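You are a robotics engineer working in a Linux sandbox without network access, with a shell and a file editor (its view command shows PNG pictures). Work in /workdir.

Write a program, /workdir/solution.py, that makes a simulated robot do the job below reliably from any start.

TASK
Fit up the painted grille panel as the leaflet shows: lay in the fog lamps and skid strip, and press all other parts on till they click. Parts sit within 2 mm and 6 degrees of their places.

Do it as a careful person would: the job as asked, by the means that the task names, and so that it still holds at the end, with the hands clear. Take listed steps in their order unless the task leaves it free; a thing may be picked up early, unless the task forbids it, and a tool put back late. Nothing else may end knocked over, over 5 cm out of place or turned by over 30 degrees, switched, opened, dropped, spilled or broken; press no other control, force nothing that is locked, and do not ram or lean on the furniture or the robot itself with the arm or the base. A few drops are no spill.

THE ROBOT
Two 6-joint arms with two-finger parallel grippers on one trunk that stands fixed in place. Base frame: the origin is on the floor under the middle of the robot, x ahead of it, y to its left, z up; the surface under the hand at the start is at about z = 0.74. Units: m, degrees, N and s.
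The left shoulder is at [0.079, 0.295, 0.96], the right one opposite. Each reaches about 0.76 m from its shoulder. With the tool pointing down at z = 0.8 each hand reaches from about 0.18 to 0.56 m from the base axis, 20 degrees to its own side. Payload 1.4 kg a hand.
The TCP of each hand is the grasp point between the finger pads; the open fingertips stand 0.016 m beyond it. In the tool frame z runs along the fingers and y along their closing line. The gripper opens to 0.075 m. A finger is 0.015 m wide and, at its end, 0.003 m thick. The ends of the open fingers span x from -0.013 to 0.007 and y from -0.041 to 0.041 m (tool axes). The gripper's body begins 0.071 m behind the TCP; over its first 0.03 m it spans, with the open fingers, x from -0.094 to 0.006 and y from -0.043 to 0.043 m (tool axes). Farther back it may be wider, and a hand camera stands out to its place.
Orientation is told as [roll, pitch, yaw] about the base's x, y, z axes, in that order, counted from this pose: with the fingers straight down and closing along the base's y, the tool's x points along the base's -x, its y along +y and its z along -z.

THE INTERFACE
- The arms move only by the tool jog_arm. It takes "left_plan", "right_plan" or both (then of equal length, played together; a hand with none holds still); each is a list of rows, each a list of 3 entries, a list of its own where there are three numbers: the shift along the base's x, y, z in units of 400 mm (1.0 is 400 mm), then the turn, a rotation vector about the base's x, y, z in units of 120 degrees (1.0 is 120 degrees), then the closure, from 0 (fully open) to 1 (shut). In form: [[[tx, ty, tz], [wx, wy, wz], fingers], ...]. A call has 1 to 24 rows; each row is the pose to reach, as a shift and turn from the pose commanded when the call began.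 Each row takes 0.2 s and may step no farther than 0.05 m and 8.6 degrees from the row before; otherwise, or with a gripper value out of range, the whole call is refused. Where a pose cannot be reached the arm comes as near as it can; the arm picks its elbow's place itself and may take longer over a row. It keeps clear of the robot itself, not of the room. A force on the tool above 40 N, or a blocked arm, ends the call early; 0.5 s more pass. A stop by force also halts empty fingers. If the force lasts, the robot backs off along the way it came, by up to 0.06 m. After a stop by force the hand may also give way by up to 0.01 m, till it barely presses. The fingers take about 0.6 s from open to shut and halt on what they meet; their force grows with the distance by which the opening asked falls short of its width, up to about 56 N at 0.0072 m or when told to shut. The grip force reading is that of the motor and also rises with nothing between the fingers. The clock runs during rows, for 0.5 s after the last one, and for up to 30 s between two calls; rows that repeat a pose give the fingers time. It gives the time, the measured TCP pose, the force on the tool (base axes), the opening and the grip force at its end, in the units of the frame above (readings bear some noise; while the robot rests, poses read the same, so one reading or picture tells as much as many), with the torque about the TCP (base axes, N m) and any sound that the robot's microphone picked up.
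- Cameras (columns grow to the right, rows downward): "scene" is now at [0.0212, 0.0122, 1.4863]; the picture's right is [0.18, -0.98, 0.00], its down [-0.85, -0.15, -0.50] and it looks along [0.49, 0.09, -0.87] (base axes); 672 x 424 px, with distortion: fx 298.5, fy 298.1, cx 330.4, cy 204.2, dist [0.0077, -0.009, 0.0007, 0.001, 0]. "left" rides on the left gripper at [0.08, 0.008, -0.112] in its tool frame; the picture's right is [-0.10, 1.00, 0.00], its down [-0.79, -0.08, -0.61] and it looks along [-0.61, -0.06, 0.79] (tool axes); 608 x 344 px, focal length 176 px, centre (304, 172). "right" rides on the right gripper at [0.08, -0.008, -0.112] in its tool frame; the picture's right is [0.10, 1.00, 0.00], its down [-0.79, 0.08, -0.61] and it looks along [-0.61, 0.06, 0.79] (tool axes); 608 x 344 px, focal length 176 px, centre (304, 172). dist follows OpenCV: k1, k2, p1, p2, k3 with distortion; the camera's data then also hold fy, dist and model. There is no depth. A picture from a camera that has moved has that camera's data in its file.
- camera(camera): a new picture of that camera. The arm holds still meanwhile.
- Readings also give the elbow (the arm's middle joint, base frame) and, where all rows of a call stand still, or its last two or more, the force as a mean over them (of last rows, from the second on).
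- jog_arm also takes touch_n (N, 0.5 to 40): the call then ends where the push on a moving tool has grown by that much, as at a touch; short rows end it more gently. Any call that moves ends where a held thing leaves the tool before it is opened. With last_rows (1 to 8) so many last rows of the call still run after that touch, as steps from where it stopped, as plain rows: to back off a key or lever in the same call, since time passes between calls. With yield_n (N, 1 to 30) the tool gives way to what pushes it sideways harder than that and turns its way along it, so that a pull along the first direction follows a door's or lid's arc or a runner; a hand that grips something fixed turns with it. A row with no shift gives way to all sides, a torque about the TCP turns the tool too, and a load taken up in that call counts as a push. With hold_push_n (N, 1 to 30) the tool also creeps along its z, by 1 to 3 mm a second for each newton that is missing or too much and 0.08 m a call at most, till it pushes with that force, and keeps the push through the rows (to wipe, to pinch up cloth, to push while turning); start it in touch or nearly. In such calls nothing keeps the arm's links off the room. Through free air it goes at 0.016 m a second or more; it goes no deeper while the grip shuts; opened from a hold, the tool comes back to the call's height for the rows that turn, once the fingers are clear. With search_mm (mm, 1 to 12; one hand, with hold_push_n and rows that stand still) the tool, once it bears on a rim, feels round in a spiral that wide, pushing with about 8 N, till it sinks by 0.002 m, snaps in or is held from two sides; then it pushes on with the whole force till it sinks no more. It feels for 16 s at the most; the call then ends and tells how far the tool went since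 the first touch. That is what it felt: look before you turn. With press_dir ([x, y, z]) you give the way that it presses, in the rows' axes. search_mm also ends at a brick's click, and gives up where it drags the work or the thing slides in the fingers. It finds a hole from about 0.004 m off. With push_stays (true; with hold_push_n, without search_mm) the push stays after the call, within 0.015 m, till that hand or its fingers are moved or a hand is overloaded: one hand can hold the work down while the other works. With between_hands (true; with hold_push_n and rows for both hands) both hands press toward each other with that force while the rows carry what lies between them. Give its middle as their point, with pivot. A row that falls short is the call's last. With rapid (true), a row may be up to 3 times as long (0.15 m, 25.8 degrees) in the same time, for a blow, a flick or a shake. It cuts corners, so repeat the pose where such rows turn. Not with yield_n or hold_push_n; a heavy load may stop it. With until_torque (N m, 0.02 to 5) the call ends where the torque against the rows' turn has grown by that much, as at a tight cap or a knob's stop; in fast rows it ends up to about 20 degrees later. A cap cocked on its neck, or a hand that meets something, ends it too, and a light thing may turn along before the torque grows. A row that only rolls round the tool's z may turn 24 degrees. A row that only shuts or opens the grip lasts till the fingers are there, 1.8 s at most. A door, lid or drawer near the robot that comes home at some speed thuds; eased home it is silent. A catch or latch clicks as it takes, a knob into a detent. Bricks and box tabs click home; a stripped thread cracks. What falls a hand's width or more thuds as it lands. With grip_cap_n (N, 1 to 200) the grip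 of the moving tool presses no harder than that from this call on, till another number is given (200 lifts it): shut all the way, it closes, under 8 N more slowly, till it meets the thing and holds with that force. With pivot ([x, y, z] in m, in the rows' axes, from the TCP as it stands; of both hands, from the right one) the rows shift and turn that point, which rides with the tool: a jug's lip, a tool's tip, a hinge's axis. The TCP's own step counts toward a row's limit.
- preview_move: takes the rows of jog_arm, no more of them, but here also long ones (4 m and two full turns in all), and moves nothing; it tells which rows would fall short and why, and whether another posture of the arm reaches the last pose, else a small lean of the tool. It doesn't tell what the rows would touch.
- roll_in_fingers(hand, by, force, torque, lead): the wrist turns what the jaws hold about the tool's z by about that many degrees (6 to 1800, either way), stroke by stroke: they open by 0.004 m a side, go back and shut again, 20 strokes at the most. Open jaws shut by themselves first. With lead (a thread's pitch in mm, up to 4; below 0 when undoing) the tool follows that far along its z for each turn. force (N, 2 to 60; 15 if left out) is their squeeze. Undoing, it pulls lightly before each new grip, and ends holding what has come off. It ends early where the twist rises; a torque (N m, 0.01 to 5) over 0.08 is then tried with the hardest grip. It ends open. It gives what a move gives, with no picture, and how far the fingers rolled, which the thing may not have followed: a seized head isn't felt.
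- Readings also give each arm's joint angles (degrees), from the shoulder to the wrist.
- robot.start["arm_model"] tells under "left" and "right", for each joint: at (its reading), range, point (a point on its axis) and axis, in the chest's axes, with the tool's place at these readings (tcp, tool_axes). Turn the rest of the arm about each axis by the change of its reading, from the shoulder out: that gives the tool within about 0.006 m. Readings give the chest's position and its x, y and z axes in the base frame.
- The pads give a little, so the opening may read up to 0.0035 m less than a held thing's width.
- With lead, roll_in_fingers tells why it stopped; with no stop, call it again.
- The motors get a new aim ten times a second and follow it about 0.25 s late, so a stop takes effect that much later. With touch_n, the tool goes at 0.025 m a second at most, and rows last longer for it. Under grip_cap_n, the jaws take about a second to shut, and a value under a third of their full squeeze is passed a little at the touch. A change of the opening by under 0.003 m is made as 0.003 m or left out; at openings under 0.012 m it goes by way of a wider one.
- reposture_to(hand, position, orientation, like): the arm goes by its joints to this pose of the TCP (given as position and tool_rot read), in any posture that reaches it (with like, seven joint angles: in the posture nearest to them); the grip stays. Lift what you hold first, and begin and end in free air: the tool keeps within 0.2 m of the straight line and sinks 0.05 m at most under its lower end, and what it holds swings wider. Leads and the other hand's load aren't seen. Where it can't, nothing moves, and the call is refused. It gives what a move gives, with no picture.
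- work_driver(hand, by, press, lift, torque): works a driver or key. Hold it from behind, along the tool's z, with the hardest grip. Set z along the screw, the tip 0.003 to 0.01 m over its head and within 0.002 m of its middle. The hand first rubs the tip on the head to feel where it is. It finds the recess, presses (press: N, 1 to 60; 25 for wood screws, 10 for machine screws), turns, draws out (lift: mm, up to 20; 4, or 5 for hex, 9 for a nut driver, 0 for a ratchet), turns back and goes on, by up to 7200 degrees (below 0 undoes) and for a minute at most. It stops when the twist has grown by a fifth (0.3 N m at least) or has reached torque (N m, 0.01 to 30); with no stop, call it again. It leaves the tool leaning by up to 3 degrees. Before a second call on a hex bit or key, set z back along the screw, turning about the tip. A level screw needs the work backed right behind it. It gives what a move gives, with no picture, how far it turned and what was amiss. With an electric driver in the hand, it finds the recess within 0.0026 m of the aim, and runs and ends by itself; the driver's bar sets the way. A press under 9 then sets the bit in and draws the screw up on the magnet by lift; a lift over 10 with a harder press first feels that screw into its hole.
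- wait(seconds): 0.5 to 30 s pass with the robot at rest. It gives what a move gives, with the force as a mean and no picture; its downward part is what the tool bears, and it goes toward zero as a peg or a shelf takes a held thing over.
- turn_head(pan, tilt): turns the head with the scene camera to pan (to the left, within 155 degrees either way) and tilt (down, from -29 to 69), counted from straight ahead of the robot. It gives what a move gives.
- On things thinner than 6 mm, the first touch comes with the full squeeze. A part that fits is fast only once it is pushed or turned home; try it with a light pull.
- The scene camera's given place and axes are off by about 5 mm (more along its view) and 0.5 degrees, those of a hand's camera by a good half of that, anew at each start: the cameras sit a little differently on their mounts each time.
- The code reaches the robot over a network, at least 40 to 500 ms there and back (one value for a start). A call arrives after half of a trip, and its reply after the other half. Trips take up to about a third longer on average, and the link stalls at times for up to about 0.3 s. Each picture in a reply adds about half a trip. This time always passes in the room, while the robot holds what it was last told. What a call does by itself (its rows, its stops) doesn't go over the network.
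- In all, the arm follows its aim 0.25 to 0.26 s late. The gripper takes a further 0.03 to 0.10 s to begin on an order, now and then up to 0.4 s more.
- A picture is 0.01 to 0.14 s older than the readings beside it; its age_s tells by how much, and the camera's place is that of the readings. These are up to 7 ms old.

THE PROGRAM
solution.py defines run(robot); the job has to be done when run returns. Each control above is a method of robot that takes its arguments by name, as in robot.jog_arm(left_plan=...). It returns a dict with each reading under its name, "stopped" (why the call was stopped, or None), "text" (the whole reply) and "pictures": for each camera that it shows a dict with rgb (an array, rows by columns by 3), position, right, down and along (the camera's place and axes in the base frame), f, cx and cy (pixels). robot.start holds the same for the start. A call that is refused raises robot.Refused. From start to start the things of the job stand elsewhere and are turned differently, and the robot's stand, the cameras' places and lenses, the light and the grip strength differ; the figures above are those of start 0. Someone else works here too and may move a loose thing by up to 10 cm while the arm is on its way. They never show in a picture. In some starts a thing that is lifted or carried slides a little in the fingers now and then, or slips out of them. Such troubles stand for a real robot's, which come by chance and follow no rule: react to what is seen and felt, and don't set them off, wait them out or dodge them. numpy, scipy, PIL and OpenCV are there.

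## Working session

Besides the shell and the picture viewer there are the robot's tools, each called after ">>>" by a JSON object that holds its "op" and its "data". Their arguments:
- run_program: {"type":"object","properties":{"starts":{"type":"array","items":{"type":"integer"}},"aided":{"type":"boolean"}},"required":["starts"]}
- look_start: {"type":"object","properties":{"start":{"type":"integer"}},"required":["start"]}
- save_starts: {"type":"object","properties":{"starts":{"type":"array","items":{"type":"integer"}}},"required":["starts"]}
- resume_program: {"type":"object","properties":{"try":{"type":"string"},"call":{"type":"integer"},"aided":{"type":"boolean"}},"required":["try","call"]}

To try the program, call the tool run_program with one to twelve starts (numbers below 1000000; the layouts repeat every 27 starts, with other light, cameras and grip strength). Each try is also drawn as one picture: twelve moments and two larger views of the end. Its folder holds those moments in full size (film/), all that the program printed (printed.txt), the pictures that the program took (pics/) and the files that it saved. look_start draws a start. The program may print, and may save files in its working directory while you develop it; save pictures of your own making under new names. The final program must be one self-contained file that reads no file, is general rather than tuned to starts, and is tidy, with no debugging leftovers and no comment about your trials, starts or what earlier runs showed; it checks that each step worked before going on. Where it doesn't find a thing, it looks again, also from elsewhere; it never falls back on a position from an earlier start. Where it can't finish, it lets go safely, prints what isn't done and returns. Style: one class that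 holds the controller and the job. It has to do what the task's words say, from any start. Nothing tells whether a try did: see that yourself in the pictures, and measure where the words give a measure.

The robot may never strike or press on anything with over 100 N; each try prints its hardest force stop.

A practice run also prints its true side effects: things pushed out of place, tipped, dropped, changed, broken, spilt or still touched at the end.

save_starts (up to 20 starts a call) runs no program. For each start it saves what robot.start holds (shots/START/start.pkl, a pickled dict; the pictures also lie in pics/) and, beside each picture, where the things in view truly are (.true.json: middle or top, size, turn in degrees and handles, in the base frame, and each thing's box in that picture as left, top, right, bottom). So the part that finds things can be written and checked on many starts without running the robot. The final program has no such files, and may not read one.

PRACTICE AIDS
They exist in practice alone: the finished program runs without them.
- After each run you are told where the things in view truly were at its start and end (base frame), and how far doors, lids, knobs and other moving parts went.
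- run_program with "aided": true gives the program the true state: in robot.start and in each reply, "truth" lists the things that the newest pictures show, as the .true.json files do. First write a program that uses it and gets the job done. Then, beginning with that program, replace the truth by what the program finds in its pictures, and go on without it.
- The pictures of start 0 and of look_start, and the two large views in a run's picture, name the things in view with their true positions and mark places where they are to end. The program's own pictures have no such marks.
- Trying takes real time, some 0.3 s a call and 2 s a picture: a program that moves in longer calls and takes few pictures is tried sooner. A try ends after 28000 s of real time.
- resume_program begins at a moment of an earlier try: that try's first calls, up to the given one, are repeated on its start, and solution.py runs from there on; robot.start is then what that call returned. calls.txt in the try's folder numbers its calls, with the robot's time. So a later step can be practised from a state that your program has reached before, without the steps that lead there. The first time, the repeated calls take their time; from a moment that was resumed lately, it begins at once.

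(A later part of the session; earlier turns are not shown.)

>>> {"op": "run_program", "data": {"starts": [1,2,3,5,6,9,10,11,12,18,20,22], "aided": true}}

```text
start 1: the program ran to its end; ended at 165 s after 71 calls; force stops 0; side effects: none; picture: runs/018_start1/film.png
truly, at the start (base frame, m): fog lamp middle [0.603, -0.047, 0.758], turned -17.0 degrees; fog lamp middle [0.43, 0.236, 0.758], turned -159.0 degrees; skid strip middle [0.385, -0.563, 0.746], turned -16.0 degrees; longest chrome slat middle [0.27, 0.026, 0.747], turned -101.0 degrees; long chrome slat middle [0.212, -0.122, 0.747], turned -94.0 degrees; short chrome slat middle [0.232, -0.239, 0.747], turned -95.0 degrees; shortest chrome slat middle [0.328, -0.047, 0.747], turned -103.0 degrees; lamp ring middle [0.375, 0.147, 0.749], turned -97.0 degrees; lamp ring middle [0.289, 0.302, 0.749], turned -13.0 degrees; running lamp middle [0.512, 0.328, 0.749], turned -168.0 degrees; running lamp middle [0.271, 0.228, 0.749], turned -35.0 degrees; parking sensor middle [0.368, -0.372, 0.75], turned 28.0 degrees; parking sensor middle [0.281, -0.292, 0.75], turned 147.0 degrees; radar cover middle [0.281, -0.359, 0.748], turned 117.0 degrees; front camera middle [0.52, -0.425, 0.751], turned -29.0 degrees; towing eye cover middle [0.428, -0.422, 0.748], turned -61.0 degrees
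truly, at the end (base frame, m): fog lamp middle [0.603, -0.047, 0.758], turned -17.0 degrees; fog lamp middle [0.43, 0.236, 0.758], turned -159.0 degrees; skid strip middle [0.385, -0.563, 0.746], turned -16.0 degrees; longest chrome slat middle [0.528, -0.136, 0.779], turned -96.0 degrees; long chrome slat middle [0.212, -0.122, 0.747], turned -94.0 degrees; short chrome slat middle [0.232, -0.239, 0.747], turned -95.0 degrees; shortest chrome slat middle [0.328, -0.047, 0.747], turned -103.0 degrees; lamp ring middle [0.375, 0.147, 0.749], turned -97.0 degrees; lamp ring middle [0.289, 0.302, 0.749], turned -13.0 degrees; running lamp middle [0.512, 0.328, 0.749], turned -168.0 degrees; running lamp middle [0.271, 0.228, 0.749], turned -35.0 degrees; parking sensor middle [0.368, -0.372, 0.75], turned 28.0 degrees; parking sensor middle [0.281, -0.292, 0.75], turned 147.0 degrees; radar cover middle [0.281, -0.359, 0.748], turned 117.0 degrees; front camera middle [0.52, -0.425, 0.751], turned -29.0 degrees; towing eye cover middle [0.428, -0.422, 0.748], turned -61.0 degrees
.tool(arm), self.hand_bodies(arm)))
           ~~~~~~~~~~~^^^^^^^^^^^^^^^^^^^^^^^^^^^^^^^^^^^^^^^^^^^^^^^^^^^^^^^^^^^^^^
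  File "solution.py", line 1576, in g
    r=f(*a,**k)
  File "solution.py", line 1211, in notice
    found = find_things(view, [(kind, kind.tilt) for kind in LEAFLET if self.open_seats(kind)])
  File "solution.py", line 879, in find_things
    best, *_ = matches = match_patch(view, cells, rests)
    ^^^^^^^^
ValueError: not enough values to unpack (expected at least 1, got 0)

start 2: the program ran to its end; ended at 1636 s after 881 calls; force stops 0; side effects: none; picture: runs/018_start2/film.png
truly, at the start (base frame, m): fog lamp middle [0.622, 0.053, 0.758], turned 76.0 degrees; fog lamp middle [0.505, 0.275, 0.758], turned 63.0 degrees; skid strip middle [0.567, -0.399, 0.746], turned -12.0 degrees; longest chrome slat middle [0.292, 0.1, 0.747], turned -75.0 degrees; long chrome slat middle [0.333, -0.155, 0.747], turned -85.0 degrees; short chrome slat middle [0.281, -0.146, 0.747], turned -94.0 degrees; shortest chrome slat middle [0.239, 0.069, 0.747], turned -90.0 degrees; lamp ring middle [0.429, 0.486, 0.749], turned -76.0 degrees; lamp ring middle [0.424, 0.357, 0.749], turned -1.0 degrees; running lamp middle [0.638, 0.343, 0.749], turned 78.0 degrees; running lamp middle [0.317, 0.309, 0.749], turned -162.0 degrees; parking sensor middle [0.463, -0.266, 0.75], turned -155.0 degrees; parking sensor middle [0.535, -0.561, 0.75], turned -81.0 degrees; radar cover middle [0.355, -0.531, 0.748], turned -90.0 degrees; front camera middle [0.381, -0.246, 0.751], turned 37.0 degrees; towing eye cover middle [0.534, -0.256, 0.748], turned 147.0 degrees
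truly, at the end (base frame, m): fog lamp middle [0.496, -0.187, 0.776], turned 76.0 degrees; fog lamp middle [0.462, 0.184, 0.776], turned 1.0 degrees; skid strip middle [0.391, -0.009, 0.777], turned 95.0 degrees; longest chrome slat middle [0.551, 0.005, 0.779], turned -85.0 degrees; long chrome slat middle [0.523, 0.003, 0.779], turned -85.0 degrees; short chrome slat middle [0.495, 0.0, 0.779], turned 95.0 degrees; shortest chrome slat middle [0.467, -0.002, 0.779], turned -85.0 degrees; lamp ring middle [0.462, 0.184, 0.783], turned 174.0 degrees; lamp ring middle [0.496, -0.186, 0.783], turned 66.0 degrees; running lamp middle [0.562, -0.182, 0.776], turned -85.0 degrees; running lamp middle [0.528, 0.192, 0.776], turned -85.0 degrees; parking sensor middle [0.454, -0.128, 0.772], turned -30.0 degrees; parking sensor middle [0.432, 0.119, 0.772], turned 20.0 degrees; radar cover middle [0.424, 0.054, 0.775], turned 95.0 degrees; front camera middle [0.429, -0.006, 0.775], turned 95.0 degrees; towing eye cover middle [0.434, -0.065, 0.775], turned -106.0 degrees

start 3: the program ran to its end; ended at 1246 s after 653 calls; force stops 0; side effects: none; picture: runs/018_start3/film.png
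truly, at the start (base frame, m): fog lamp middle [0.713, 0.08, 0.758], turned 59.0 degrees; fog lamp middle [0.733, 0.304, 0.758], turned -52.0 degrees; skid strip middle [0.567, -0.449, 0.746], turned -3.0 degrees; longest chrome slat middle [0.342, 0.219, 0.747], turned -92.0 degrees; long chrome slat middle [0.379, -0.045, 0.747], turned -85.0 degrees; short chrome slat middle [0.35, -0.065, 0.747], turned 95.0 degrees; shortest chrome slat middle [0.403, 0.069, 0.747], turned -82.0 degrees; lamp ring middle [0.425, 0.304, 0.749], turned -135.0 degrees; lamp ring middle [0.523, 0.406, 0.749], turned -151.0 degrees; running lamp middle [0.654, 0.291, 0.749], turned 88.0 degrees; running lamp middle [0.314, 0.426, 0.749], turned 15.0 degrees; parking sensor middle [0.697, 0.001, 0.75], turned -162.0 degrees; parking sensor middle [0.687, -0.207, 0.75], turned -154.0 degrees; radar cover middle [0.478, -0.246, 0.748], turned 174.0 degrees; front camera middle [0.329, -0.393, 0.751], turned -53.0 degrees; towing eye cover middle [0.358, -0.465, 0.748], turned 3.0 degrees
truly, at the end (base frame, m): fog lamp middle [0.559, -0.17, 0.776], turned 85.0 degrees; fog lamp middle [0.524, 0.2, 0.776], turned -6.0 degrees; skid strip middle [0.567, -0.449, 0.746], turned -3.0 degrees; longest chrome slat middle [0.613, 0.022, 0.779], turned -85.0 degrees; long chrome slat middle [0.586, 0.019, 0.779], turned -85.0 degrees; short chrome slat middle [0.558, 0.016, 0.779], turned 95.0 degrees; shortest chrome slat middle [0.53, 0.014, 0.779], turned -85.0 degrees; lamp ring middle [0.559, -0.17, 0.783], turned -2.0 degrees; lamp ring middle [0.524, 0.2, 0.783], turned 9.0 degrees; running lamp middle [0.625, -0.166, 0.776], turned 95.0 degrees; running lamp middle [0.59, 0.208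, 0.776], turned 95.0 degrees; parking sensor middle [0.716, -0.005, 0.75], turned -160.0 degrees; parking sensor middle [0.518, -0.112, 0.772], turned -136.0 degrees; radar cover middle [0.478, -0.246, 0.748], turned 174.0 degrees; front camera middle [0.329, -0.393, 0.751], turned -53.0 degrees; towing eye cover middle [0.358, -0.465, 0.748], turned 3.0 degrees

start 5: the program ran to its end; ended at 1779 s after 961 calls; force stops 0; side effects: none; picture: runs/018_start5/film.png
truly, at the start (base frame, m): fog lamp middle [0.457, 0.374, 0.758], turned -24.0 degrees; fog lamp middle [0.695, 0.439, 0.758], turned -128.0 degrees; skid strip middle [0.493, -0.456, 0.746], turned 1.0 degrees; longest chrome slat middle [0.344, 0.117, 0.747], turned -84.0 degrees; long chrome slat middle [0.301, -0.002, 0.747], turned -88.0 degrees; short chrome slat middle [0.414, -0.089, 0.747], turned 79.0 degrees; shortest chrome slat middle [0.411, 0.121, 0.747], turned -79.0 degrees; lamp ring middle [0.442, 0.259, 0.749], turned 27.0 degrees; lamp ring middle [0.631, 0.249, 0.749], turned -113.0 degrees; running lamp middle [0.382, 0.435, 0.749], turned 115.0 degrees; running lamp middle [0.364, 0.322, 0.749], turned -80.0 degrees; parking sensor middle [0.334, -0.22, 0.75], turned 55.0 degrees; parking sensor middle [0.605, -0.406, 0.75], turned 126.0 degrees; radar cover middle [0.398, -0.255, 0.748], turned 125.0 degrees; front camera middle [0.531, -0.276, 0.751], turned -59.0 degrees; towing eye cover middle [0.737, -0.281, 0.748], turned 17.0 degrees
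truly, at the end (base frame, m): fog lamp middle [0.548, -0.206, 0.776], turned 42.0 degrees; fog lamp middle [0.543, 0.165, 0.776], turned 169.0 degrees; skid strip middle [0.457, -0.022, 0.777], turned 91.0 degrees; longest chrome slat middle [0.617, -0.019, 0.779], turned -89.0 degrees; long chrome slat middle [0.589, -0.02, 0.779], turned -89.0 degrees; short chrome slat middle [0.561, -0.02, 0.779], turned 91.0 degrees; shortest chrome slat middle [0.533, -0.021, 0.779], turned -89.0 degrees; lamp ring middle [0.542, 0.165, 0.783], turned -128.0 degrees; lamp ring middle [0.548, -0.206, 0.783], turned -86.0 degrees; running lamp middle [0.614, -0.207, 0.776], turned -89.0 degrees; running lamp middle [0.608, 0.168, 0.776], turned -89.0 degrees; parking sensor middle [0.511, -0.145, 0.772], turned 130.0 degrees; parking sensor middle [0.507, 0.103, 0.772], turned 157.0 degrees; radar cover middle [0.494, 0.039, 0.775], turned -89.0 degrees; front camera middle [0.495, -0.021, 0.775], turned 91.0 degrees; towing eye cover middle [0.496, -0.081, 0.775], turned 106.0 degrees

start 6: the program ran to its end; ended at 1977 s after 843 calls; force stops 0; side effects: none; picture: runs/018_start6/film.png
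truly, at the start (base frame, m): fog lamp middle [0.381, 0.221, 0.758], turned -4.0 degrees; fog lamp middle [0.618, 0.233, 0.758], turned 109.0 degrees; skid strip middle [0.512, -0.475, 0.746], turned -6.0 degrees; longest chrome slat middle [0.316, 0.128, 0.747], turned -89.0 degrees; long chrome slat middle [0.331, -0.161, 0.747], turned -103.0 degrees; short chrome slat middle [0.266, -0.173, 0.747], turned 83.0 degrees; shortest chrome slat middle [0.366, 0.08, 0.747], turned -100.0 degrees; lamp ring middle [0.443, 0.301, 0.749], turned -146.0 degrees; lamp ring middle [0.641, 0.34, 0.749], turned -129.0 degrees; running lamp middle [0.548, 0.375, 0.749], turned 132.0 degrees; running lamp middle [0.375, 0.417, 0.749], turned 123.0 degrees; parking sensor middle [0.321, -0.475, 0.75], turned -125.0 degrees; radar cover middle [0.66, -0.201, 0.748], turned 95.0 degrees; towing eye cover middle [0.565, -0.388, 0.748], turned 172.0 degrees; push rivet middle [0.425, -0.374, 0.746], turned -141.0 degrees; push rivet middle [0.348, -0.572, 0.746], turned 34.0 degrees
truly, at the end (base frame, m): fog lamp middle [0.518, 0.13, 0.776], turned -170.0 degrees; fog lamp middle [0.491, -0.241, 0.776], turned -44.0 degrees; skid strip middle [0.417, -0.05, 0.777], turned 86.0 degrees; longest chrome slat middle [0.576, -0.061, 0.779], turned -94.0 degrees; long chrome slat middle [0.548, -0.059, 0.779], turned -94.0 degrees; short chrome slat middle [0.52, -0.057, 0.779], turned 86.0 degrees; shortest chrome slat middle [0.492, -0.055, 0.779], turned -94.0 degrees; lamp ring middle [0.517, 0.13, 0.783], turned -3.0 degrees; lamp ring middle [0.491, -0.241, 0.783], turned 24.0 degrees; running lamp middle [0.557, -0.248, 0.776], turned -94.0 degrees; running lamp middle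 [0.583, 0.127, 0.776], turned 86.0 degrees; parking sensor middle [0.46, -0.177, 0.772], turned -177.0 degrees; parking sensor middle [0.477, 0.07, 0.772], turned 114.0 degrees; radar cover middle [0.459, 0.008, 0.775], turned 86.0 degrees; front camera middle [0.455, -0.052, 0.775], turned 85.0 degrees; towing eye cover middle [0.45, -0.112, 0.775], turned 51.0 degrees

start 9: the program ran to its end; ended at 160 s after 77 calls; force stops 0; side effects: none; picture: runs/018_start9/film.png
truly, at the start (base frame, m): fog lamp middle [0.473, 0.398, 0.758], turned -162.0 degrees; fog lamp middle [0.603, 0.408, 0.758], turned 7.0 degrees; skid strip middle [0.57, -0.414, 0.746], turned 0.0 degrees; longest chrome slat middle [0.385, 0.139, 0.747], turned 87.0 degrees; long chrome slat middle [0.416, -0.122, 0.747], turned -88.0 degrees; short chrome slat middle [0.371, -0.123, 0.747], turned -91.0 degrees; shortest chrome slat middle [0.444, 0.102, 0.747], turned -92.0 degrees; lamp ring middle [0.525, 0.317, 0.749], turned 167.0 degrees; lamp ring middle [0.766, 0.366, 0.749], turned 173.0 degrees; running lamp middle [0.617, 0.317, 0.749], turned 0.0 degrees; running lamp middle [0.424, 0.486, 0.749], turned -37.0 degrees; parking sensor middle [0.562, -0.308, 0.75], turned 131.0 degrees; parking sensor middle [0.511, -0.273, 0.75], turned -95.0 degrees; radar cover middle [0.76, -0.224, 0.748], turned -7.0 degrees; front camera middle [0.502, -0.511, 0.751], turned -147.0 degrees; towing eye cover middle [0.685, -0.337, 0.748], turned -173.0 degrees
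truly, at the end (base frame, m): fog lamp middle [0.473, 0.398, 0.758], turned -162.0 degrees; fog lamp middle [0.603, 0.408, 0.758], turned 7.0 degrees; skid strip middle [0.57, -0.414, 0.746], turned 0.0 degrees; longest chrome slat middle [0.654, 0.014, 0.78], turned 89.0 degrees; long chrome slat middle [0.416, -0.122, 0.747], turned -88.0 degrees; short chrome slat middle [0.371, -0.123, 0.747], turned -91.0 degrees; shortest chrome slat middle [0.444, 0.102, 0.747], turned -92.0 degrees; lamp ring middle [0.525, 0.317, 0.749], turned 167.0 degrees; lamp ring middle [0.766, 0.366, 0.749], turned 173.0 degrees; running lamp middle [0.617, 0.317, 0.749], turned 0.0 degrees; running lamp middle [0.424, 0.486, 0.749], turned -37.0 degrees; parking sensor middle [0.562, -0.308, 0.75], turned 131.0 degrees; parking sensor middle [0.511, -0.273, 0.75], turned -95.0 degrees; radar cover middle [0.76, -0.224, 0.748], turned -7.0 degrees; front camera middle [0.502, -0.511, 0.751], turned -147.0 degrees; towing eye cover middle [0.685, -0.337, 0.748], turned -173.0 degrees

start 10: the program ran to its end; ended at 1506 s after 760 calls; force stops 0; side effects: none; picture: runs/018_start10/film.png
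truly, at the start (base frame, m): fog lamp middle [0.4, 0.4, 0.758], turned -20.0 degrees; fog lamp middle [0.478, 0.257, 0.758], turned -146.0 degrees; skid strip middle [0.494, -0.474, 0.746], turned -5.0 degrees; longest chrome slat middle [0.266, 0.169, 0.747], turned 70.0 degrees; long chrome slat middle [0.209, -0.386, 0.747], turned -98.0 degrees; short chrome slat middle [0.261, -0.162, 0.747], turned -94.0 degrees; shortest chrome slat middle [0.361, 0.209, 0.747], turned -84.0 degrees; lamp ring middle [0.729, 0.31, 0.749], turned 157.0 degrees; lamp ring middle [0.645, 0.155, 0.749], turned 6.0 degrees; running lamp middle [0.565, 0.447, 0.749], turned -94.0 degrees; running lamp middle [0.662, 0.245, 0.749], turned -21.0 degrees; parking sensor middle [0.648, -0.18, 0.75], turned 37.0 degrees; parking sensor middle [0.313, -0.206, 0.75], turned -94.0 degrees; radar cover middle [0.33, -0.062, 0.748], turned 124.0 degrees; front camera middle [0.457, -0.355, 0.751], turned -113.0 degrees; towing eye cover middle [0.243, 0.0, 0.748], turned 137.0 degrees
truly, at the end (base frame, m): fog lamp middle [0.466, -0.224, 0.776], turned 150.0 degrees; fog lamp middle [0.494, 0.147, 0.776], turned 39.0 degrees; skid strip middle [0.392, -0.031, 0.777], turned 86.0 degrees; longest chrome slat middle [0.552, -0.044, 0.779], turned 86.0 degrees; long chrome slat middle [0.524, -0.042, 0.779], turned 86.0 degrees; short chrome slat middle [0.496, -0.039, 0.779], turned -94.0 degrees; shortest chrome slat middle [0.468, -0.037, 0.779], turned -94.0 degrees; lamp ring middle [0.466, -0.224, 0.783], turned 102.0 degrees; lamp ring middle [0.494, 0.147, 0.783], turned 73.0 degrees; running lamp middle [0.532, -0.231, 0.776], turned 85.0 degrees; running lamp middle [0.56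, 0.144, 0.776], turned -94.0 degrees; parking sensor middle [0.453, 0.088, 0.772], turned 74.0 degrees; parking sensor middle [0.435, -0.159, 0.772], turned -114.0 degrees; radar cover middle [0.435, 0.025, 0.775], turned 85.0 degrees; front camera middle [0.43, -0.035, 0.775], turned 86.0 degrees; towing eye cover middle [0.425, -0.094, 0.775], turned 141.0 degrees
.tool(arm), self.hand_bodies(arm)))
           ~~~~~~~~~~~^^^^^^^^^^^^^^^^^^^^^^^^^^^^^^^^^^^^^^^^^^^^^^^^^^^^^^^^^^^^^^
  File "solution.py", line 1576, in g
    r=f(*a,**k)
  File "solution.py", line 1211, in notice
    found = find_things(view, [(kind, kind.tilt) for kind in LEAFLET if self.open_seats(kind)])
  File "solution.py", line 879, in find_things
    best, *_ = matches = match_patch(view, cells, rests)
    ^^^^^^^^
ValueError: not enough values to unpack (expected at least 1, got 0)

start 11: the program ran to its end; ended at 296 s after 146 calls; force stops 0; side effects: none; picture: runs/018_start11/film.png
truly, at the start (base frame, m): fog lamp middle [0.676, 0.255, 0.758], turned -93.0 degrees; fog lamp middle [0.596, 0.466, 0.758], turned -154.0 degrees; skid strip middle [0.53, -0.316, 0.746], turned 2.0 degrees; longest chrome slat middle [0.37, 0.332, 0.747], turned -93.0 degrees; long chrome slat middle [0.353, 0.079, 0.747], turned -87.0 degrees; short chrome slat middle [0.297, 0.039, 0.747], turned -95.0 degrees; shortest chrome slat middle [0.306, 0.3, 0.747], turned -112.0 degrees; lamp ring middle [0.571, 0.599, 0.749], turned 104.0 degrees; lamp ring middle [0.359, 0.639, 0.749], turned -117.0 degrees; running lamp middle [0.474, 0.593, 0.749], turned -19.0 degrees; running lamp middle [0.525, 0.488, 0.749], turned -70.0 degrees; parking sensor middle [0.656, 0.13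, 0.75], turned -70.0 degrees; parking sensor middle [0.545, -0.07, 0.75], turned -49.0 degrees; radar cover middle [0.276, -0.278, 0.748], turned -170.0 degrees; front camera middle [0.695, 0.001, 0.751], turned 133.0 degrees; towing eye cover middle [0.439, -0.094, 0.748], turned -144.0 degrees
truly, at the end (base frame, m): fog lamp middle [0.676, 0.255, 0.758], turned -93.0 degrees; fog lamp middle [0.596, 0.466, 0.758], turned -154.0 degrees; skid strip middle [0.53, -0.316, 0.746], turned 2.0 degrees; longest chrome slat middle [0.594, 0.18, 0.779], turned -91.0 degrees; long chrome slat middle [0.566, 0.181, 0.779], turned 89.0 degrees; short chrome slat middle [0.538, 0.181, 0.779], turned 89.0 degrees; shortest chrome slat middle [0.306, 0.3, 0.747], turned -112.0 degrees; lamp ring middle [0.571, 0.599, 0.749], turned 104.0 degrees; lamp ring middle [0.359, 0.639, 0.749], turned -117.0 degrees; running lamp middle [0.474, 0.593, 0.749], turned -19.0 degrees; running lamp middle [0.525, 0.488, 0.749], turned -70.0 degrees; parking sensor middle [0.656, 0.13, 0.75], turned -70.0 degrees; parking sensor middle [0.545, -0.07, 0.75], turned -49.0 degrees; radar cover middle [0.276, -0.278, 0.748], turned -170.0 degrees; front camera middle [0.695, 0.001, 0.751], turned 133.0 degrees; towing eye cover middle [0.439, -0.094, 0.748], turned -144.0 degrees
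.tool(arm), self.hand_bodies(arm)))
           ~~~~~~~~~~~^^^^^^^^^^^^^^^^^^^^^^^^^^^^^^^^^^^^^^^^^^^^^^^^^^^^^^^^^^^^^^
  File "solution.py", line 1576, in g
    r=f(*a,**k)
  File "solution.py", line 1211, in notice
    found = find_things(view, [(kind, kind.tilt) for kind in LEAFLET if self.open_seats(kind)])
  File "solution.py", line 879, in find_things
    best, *_ = matches = match_patch(view, cells, rests)
    ^^^^^^^^
ValueError: not enough values to unpack (expected at least 1, got 0)

start 12: the program ran to its end; ended at 592 s after 310 calls; force stops 0; side effects: none; picture: runs/018_start12/film.png
truly, at the start (base frame, m): fog lamp middle [0.574, 0.31, 0.758], turned 47.0 degrees; fog lamp middle [0.209, 0.452, 0.758], turned 142.0 degrees; skid strip middle [0.369, -0.372, 0.746], turned 6.0 degrees; longest chrome slat middle [0.194, 0.277, 0.747], turned -83.0 degrees; long chrome slat middle [0.18, 0.02, 0.747], turned -89.0 degrees; short chrome slat middle [0.238, -0.065, 0.747], turned -84.0 degrees; shortest chrome slat middle [0.291, 0.147, 0.747], turned -78.0 degrees; lamp ring middle [0.385, 0.408, 0.749], turned 113.0 degrees; lamp ring middle [0.572, 0.544, 0.749], turned -141.0 degrees; running lamp middle [0.633, 0.479, 0.749], turned -162.0 degrees; running lamp middle [0.267, 0.32, 0.749], turned 120.0 degrees; parking sensor middle [0.447, -0.452, 0.75], turned 43.0 degrees; parking sensor middle [0.551, -0.221, 0.75], turned -57.0 degrees; radar cover middle [0.472, -0.292, 0.748], turned 19.0 degrees; front camera middle [0.394, -0.283, 0.751], turned -46.0 degrees; towing eye cover middle [0.369, -0.163, 0.748], turned -145.0 degrees
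truly, at the end (base frame, m): fog lamp middle [0.574, 0.31, 0.758], turned 47.0 degrees; fog lamp middle [0.209, 0.452, 0.758], turned 142.0 degrees; skid strip middle [0.369, -0.372, 0.746], turned 6.0 degrees; longest chrome slat middle [0.491, 0.094, 0.779], turned 95.0 degrees; long chrome slat middle [0.18, 0.02, 0.747], turned -89.0 degrees; short chrome slat middle [0.238, -0.065, 0.747], turned -84.0 degrees; shortest chrome slat middle [0.293, 0.143, 0.747], turned -80.0 degrees; lamp ring middle [0.385, 0.408, 0.749], turned 113.0 degrees; lamp ring middle [0.572, 0.544, 0.749], turned -141.0 degrees; running lamp middle [0.633, 0.479, 0.749], turned -162.0 degrees; running lamp middle [0.267, 0.32, 0.749], turned 120.0 degrees; parking sensor middle [0.447, -0.452, 0.75], turned 43.0 degrees; parking sensor middle [0.551, -0.221, 0.75], turned -57.0 degrees; radar cover middle [0.472, -0.292, 0.748], turned 19.0 degrees; front camera middle [0.394, -0.283, 0.751], turned -46.0 degrees; towing eye cover middle [0.369, -0.163, 0.748], turned -145.0 degrees

start 18: the program ran to its end; ended at 117 s after 40 calls; force stops 0; side effects: none; picture: runs/018_start18/film.png
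truly, at the start (base frame, m): fog lamp middle [0.205, 0.388, 0.758], turned 7.0 degrees; fog lamp middle [0.566, 0.428, 0.758], turned -76.0 degrees; skid strip middle [0.452, -0.365, 0.746], turned 2.0 degrees; longest chrome slat middle [0.205, 0.218, 0.747], turned -85.0 degrees; long chrome slat middle [0.259, -0.089, 0.747], turned -85.0 degrees; short chrome slat middle [0.181, 0.012, 0.747], turned 101.0 degrees; shortest chrome slat middle [0.261, 0.262, 0.747], turned 121.0 degrees; lamp ring middle [0.483, 0.435, 0.749], turned 18.0 degrees; lamp ring middle [0.428, 0.523, 0.749], turned 13.0 degrees; running lamp middle [0.3, 0.398, 0.749], turned -38.0 degrees; running lamp middle [0.265, 0.558, 0.749], turned -112.0 degrees; parking sensor middle [0.461, -0.31, 0.75], turned 106.0 degrees; parking sensor middle [0.278, -0.414, 0.75], turned 2.0 degrees; radar cover middle [0.623, -0.205, 0.748], turned -134.0 degrees; front camera middle [0.2, -0.141, 0.751], turned 110.0 degrees; towing eye cover middle [0.489, -0.184, 0.748], turned 80.0 degrees
truly, at the end (base frame, m): fog lamp middle [0.205, 0.388, 0.758], turned 7.0 degrees; fog lamp middle [0.566, 0.428, 0.758], turned -76.0 degrees; skid strip middle [0.452, -0.365, 0.746], turned 2.0 degrees; longest chrome slat middle [0.205, 0.218, 0.747], turned -85.0 degrees; long chrome slat middle [0.259, -0.089, 0.747], turned -85.0 degrees; short chrome slat middle [0.181, 0.012, 0.747], turned 101.0 degrees; shortest chrome slat middle [0.261, 0.262, 0.747], turned 121.0 degrees; lamp ring middle [0.483, 0.435, 0.749], turned 18.0 degrees; lamp ring middle [0.428, 0.523, 0.749], turned 13.0 degrees; running lamp middle [0.3, 0.398, 0.749], turned -38.0 degrees; running lamp middle [0.265, 0.558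, 0.749], turned -112.0 degrees; parking sensor middle [0.461, -0.31, 0.75], turned 106.0 degrees; parking sensor middle [0.278, -0.414, 0.75], turned 2.0 degrees; radar cover middle [0.623, -0.205, 0.748], turned -134.0 degrees; front camera middle [0.2, -0.141, 0.751], turned 110.0 degrees; towing eye cover middle [0.489, -0.184, 0.748], turned 80.0 degrees
.tool(arm), self.hand_bodies(arm)))
           ~~~~~~~~~~~^^^^^^^^^^^^^^^^^^^^^^^^^^^^^^^^^^^^^^^^^^^^^^^^^^^^^^^^^^^^^^
  File "solution.py", line 1576, in g
    r=f(*a,**k)
  File "solution.py", line 1211, in notice
    found = find_things(view, [(kind, kind.tilt) for kind in LEAFLET if self.open_seats(kind)])
  File "solution.py", line 879, in find_things
    best, *_ = matches = match_patch(view, cells, rests)
    ^^^^^^^^
ValueError: not enough values to unpack (expected at least 1, got 0)

start 20: the program ran to its end; ended at 1688 s after 837 calls; force stops 0; side effects: none; picture: runs/018_start20/film.png
truly, at the start (base frame, m): fog lamp middle [0.577, 0.399, 0.758], turned 17.0 degrees; fog lamp middle [0.697, 0.29, 0.758], turned 136.0 degrees; skid strip middle [0.623, -0.194, 0.746], turned -104.0 degrees; longest chrome slat middle [0.312, 0.16, 0.747], turned -92.0 degrees; long chrome slat middle [0.332, -0.12, 0.747], turned -93.0 degrees; short chrome slat middle [0.291, -0.119, 0.747], turned -97.0 degrees; shortest chrome slat middle [0.384, 0.216, 0.747], turned -80.0 degrees; lamp ring middle [0.386, 0.482, 0.749], turned -65.0 degrees; lamp ring middle [0.581, 0.266, 0.749], turned -108.0 degrees; running lamp middle [0.379, 0.084, 0.749], turned -175.0 degrees; running lamp middle [0.423, 0.365, 0.749], turned 108.0 degrees; parking sensor middle [0.422, -0.275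, 0.75], turned 23.0 degrees; parking sensor middle [0.505, -0.299, 0.75], turned 152.0 degrees; radar cover middle [0.49, -0.402, 0.748], turned 69.0 degrees; front camera middle [0.327, -0.434, 0.751], turned 79.0 degrees; towing eye cover middle [0.58, -0.405, 0.748], turned 61.0 degrees
truly, at the end (base frame, m): fog lamp middle [0.494, -0.188, 0.776], turned -82.0 degrees; fog lamp middle [0.536, 0.181, 0.776], turned 40.0 degrees; skid strip middle [0.288, -0.062, 0.746], turned 79.0 degrees; longest chrome slat middle [0.586, -0.012, 0.779], turned -97.0 degrees; long chrome slat middle [0.558, -0.009, 0.779], turned -96.0 degrees; short chrome slat middle [0.53, -0.005, 0.779], turned -97.0 degrees; shortest chrome slat middle [0.503, -0.002, 0.779], turned -97.0 degrees; lamp ring middle [0.536, 0.181, 0.783], turned -110.0 degrees; lamp ring middle [0.493, -0.188, 0.783], turned -94.0 degrees; running lamp middle [0.559, -0.198, 0.776], turned -96.0 degrees; running lamp middle [0.602, 0.176, 0.776], turned 83.0 degrees; parking sensor middle [0.465, -0.123, 0.772], turned -153.0 degrees; parking sensor middle [0.493, 0.124, 0.772], turned 148.0 degrees; radar cover middle [0.472, 0.062, 0.775], turned 84.0 degrees; front camera middle [0.465, 0.002, 0.775], turned 83.0 degrees; towing eye cover middle [0.458, -0.057, 0.775], turned 108.0 degrees
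.tool(arm), self.hand_bodies(arm)))
           ~~~~~~~~~~~^^^^^^^^^^^^^^^^^^^^^^^^^^^^^^^^^^^^^^^^^^^^^^^^^^^^^^^^^^^^^^
  File "solution.py", line 1576, in g
    r=f(*a,**k)
  File "solution.py", line 1211, in notice
    found = find_things(view, [(kind, kind.tilt) for kind in LEAFLET if self.open_seats(kind)])
  File "solution.py", line 879, in find_things
    best, *_ = matches = match_patch(view, cells, rests)
    ^^^^^^^^
ValueError: not enough values to unpack (expected at least 1, got 0)

start 22: the program ran to its end; ended at 749 s after 254 calls; force stops 0; side effects: none; picture: runs/018_start22/film.png
truly, at the start (base frame, m): fog lamp middle [0.619, 0.261, 0.758], turned -122.0 degrees; fog lamp middle [0.735, 0.225, 0.758], turned 125.0 degrees; skid strip middle [0.673, -0.553, 0.746], turned -8.0 degrees; longest chrome slat middle [0.368, 0.023, 0.747], turned -92.0 degrees; long chrome slat middle [0.462, -0.066, 0.747], turned 93.0 degrees; short chrome slat middle [0.379, -0.233, 0.747], turned -88.0 degrees; shortest chrome slat middle [0.419, -0.092, 0.747], turned 97.0 degrees; lamp ring middle [0.759, 0.115, 0.749], turned -134.0 degrees; lamp ring middle [0.704, 0.359, 0.749], turned -141.0 degrees; running lamp middle [0.465, 0.259, 0.749], turned -176.0 degrees; running lamp middle [0.414, 0.191, 0.749], turned -113.0 degrees; parking sensor middle [0.615, -0.424, 0.75], turned -18.0 degrees; parking sensor middle [0.418, -0.258, 0.75], turned -92.0 degrees; radar cover middle [0.384, -0.527, 0.748], turned 94.0 degrees; front camera middle [0.539, -0.424, 0.751], turned 180.0 degrees; towing eye cover middle [0.34, -0.281, 0.748], turned 103.0 degrees
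truly, at the end (base frame, m): fog lamp middle [0.619, 0.261, 0.758], turned -122.0 degrees; fog lamp middle [0.735, 0.225, 0.758], turned 125.0 degrees; skid strip middle [0.673, -0.553, 0.746], turned -8.0 degrees; longest chrome slat middle [0.644, -0.084, 0.772], turned -88.0 degrees; long chrome slat middle [0.462, -0.066, 0.747], turned 93.0 degrees; short chrome slat middle [0.379, -0.233, 0.747], turned -88.0 degrees; shortest chrome slat middle [0.419, -0.092, 0.747], turned 97.0 degrees; lamp ring middle [0.759, 0.115, 0.749], turned -134.0 degrees; lamp ring middle [0.704, 0.359, 0.749], turned -141.0 degrees; running lamp middle [0.465, 0.259, 0.749], turned -176.0 degrees; running lamp middle [0.414, 0.191, 0.749], turned -113.0 degrees; parking sensor middle [0.615, -0.424, 0.75], turned -18.0 degrees; parking sensor middle [0.418, -0.258, 0.75], turned -92.0 degrees; front camera middle [0.587, -0.47, 0.751], turned -179.0 degrees; towing eye cover middle [0.34, -0.281, 0.748], turned 103.0 degrees; push rivet middle [0.521, -0.368, 0.746], turned -120.0 degrees
.tool(arm), self.hand_bodies(arm)))
           ~~~~~~~~~~~^^^^^^^^^^^^^^^^^^^^^^^^^^^^^^^^^^^^^^^^^^^^^^^^^^^^^^^^^^^^^^
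  File "solution.py", line 1576, in g
    r=f(*a,**k)
  File "solution.py", line 1211, in notice
    found = find_things(view, [(kind, kind.tilt) for kind in LEAFLET if self.open_seats(kind)])
  File "solution.py", line 879, in find_things
    best, *_ = matches = match_patch(view, cells, rests)
    ^^^^^^^^
ValueError: not enough values to unpack (expected at least 1, got 0)
```

```bash
cd /workdir && ls && wc src/*
```

```text
__pycache__
dev
old
pics
runs
shots
solution.py
src
src_017
start0
v
  179  1041  7731 src/a_core.py
  139  1088  8447 src/b_shapes.py
  181  1157  9672 src/c_vision.py
  252  1948 14610 src/d_plan.py
  200  1336 10923 src/e_finding.py
  569  3166 29265 src/f_job.py
    7    14   148 src/z_run.py
 1527  9750 80796 total
```

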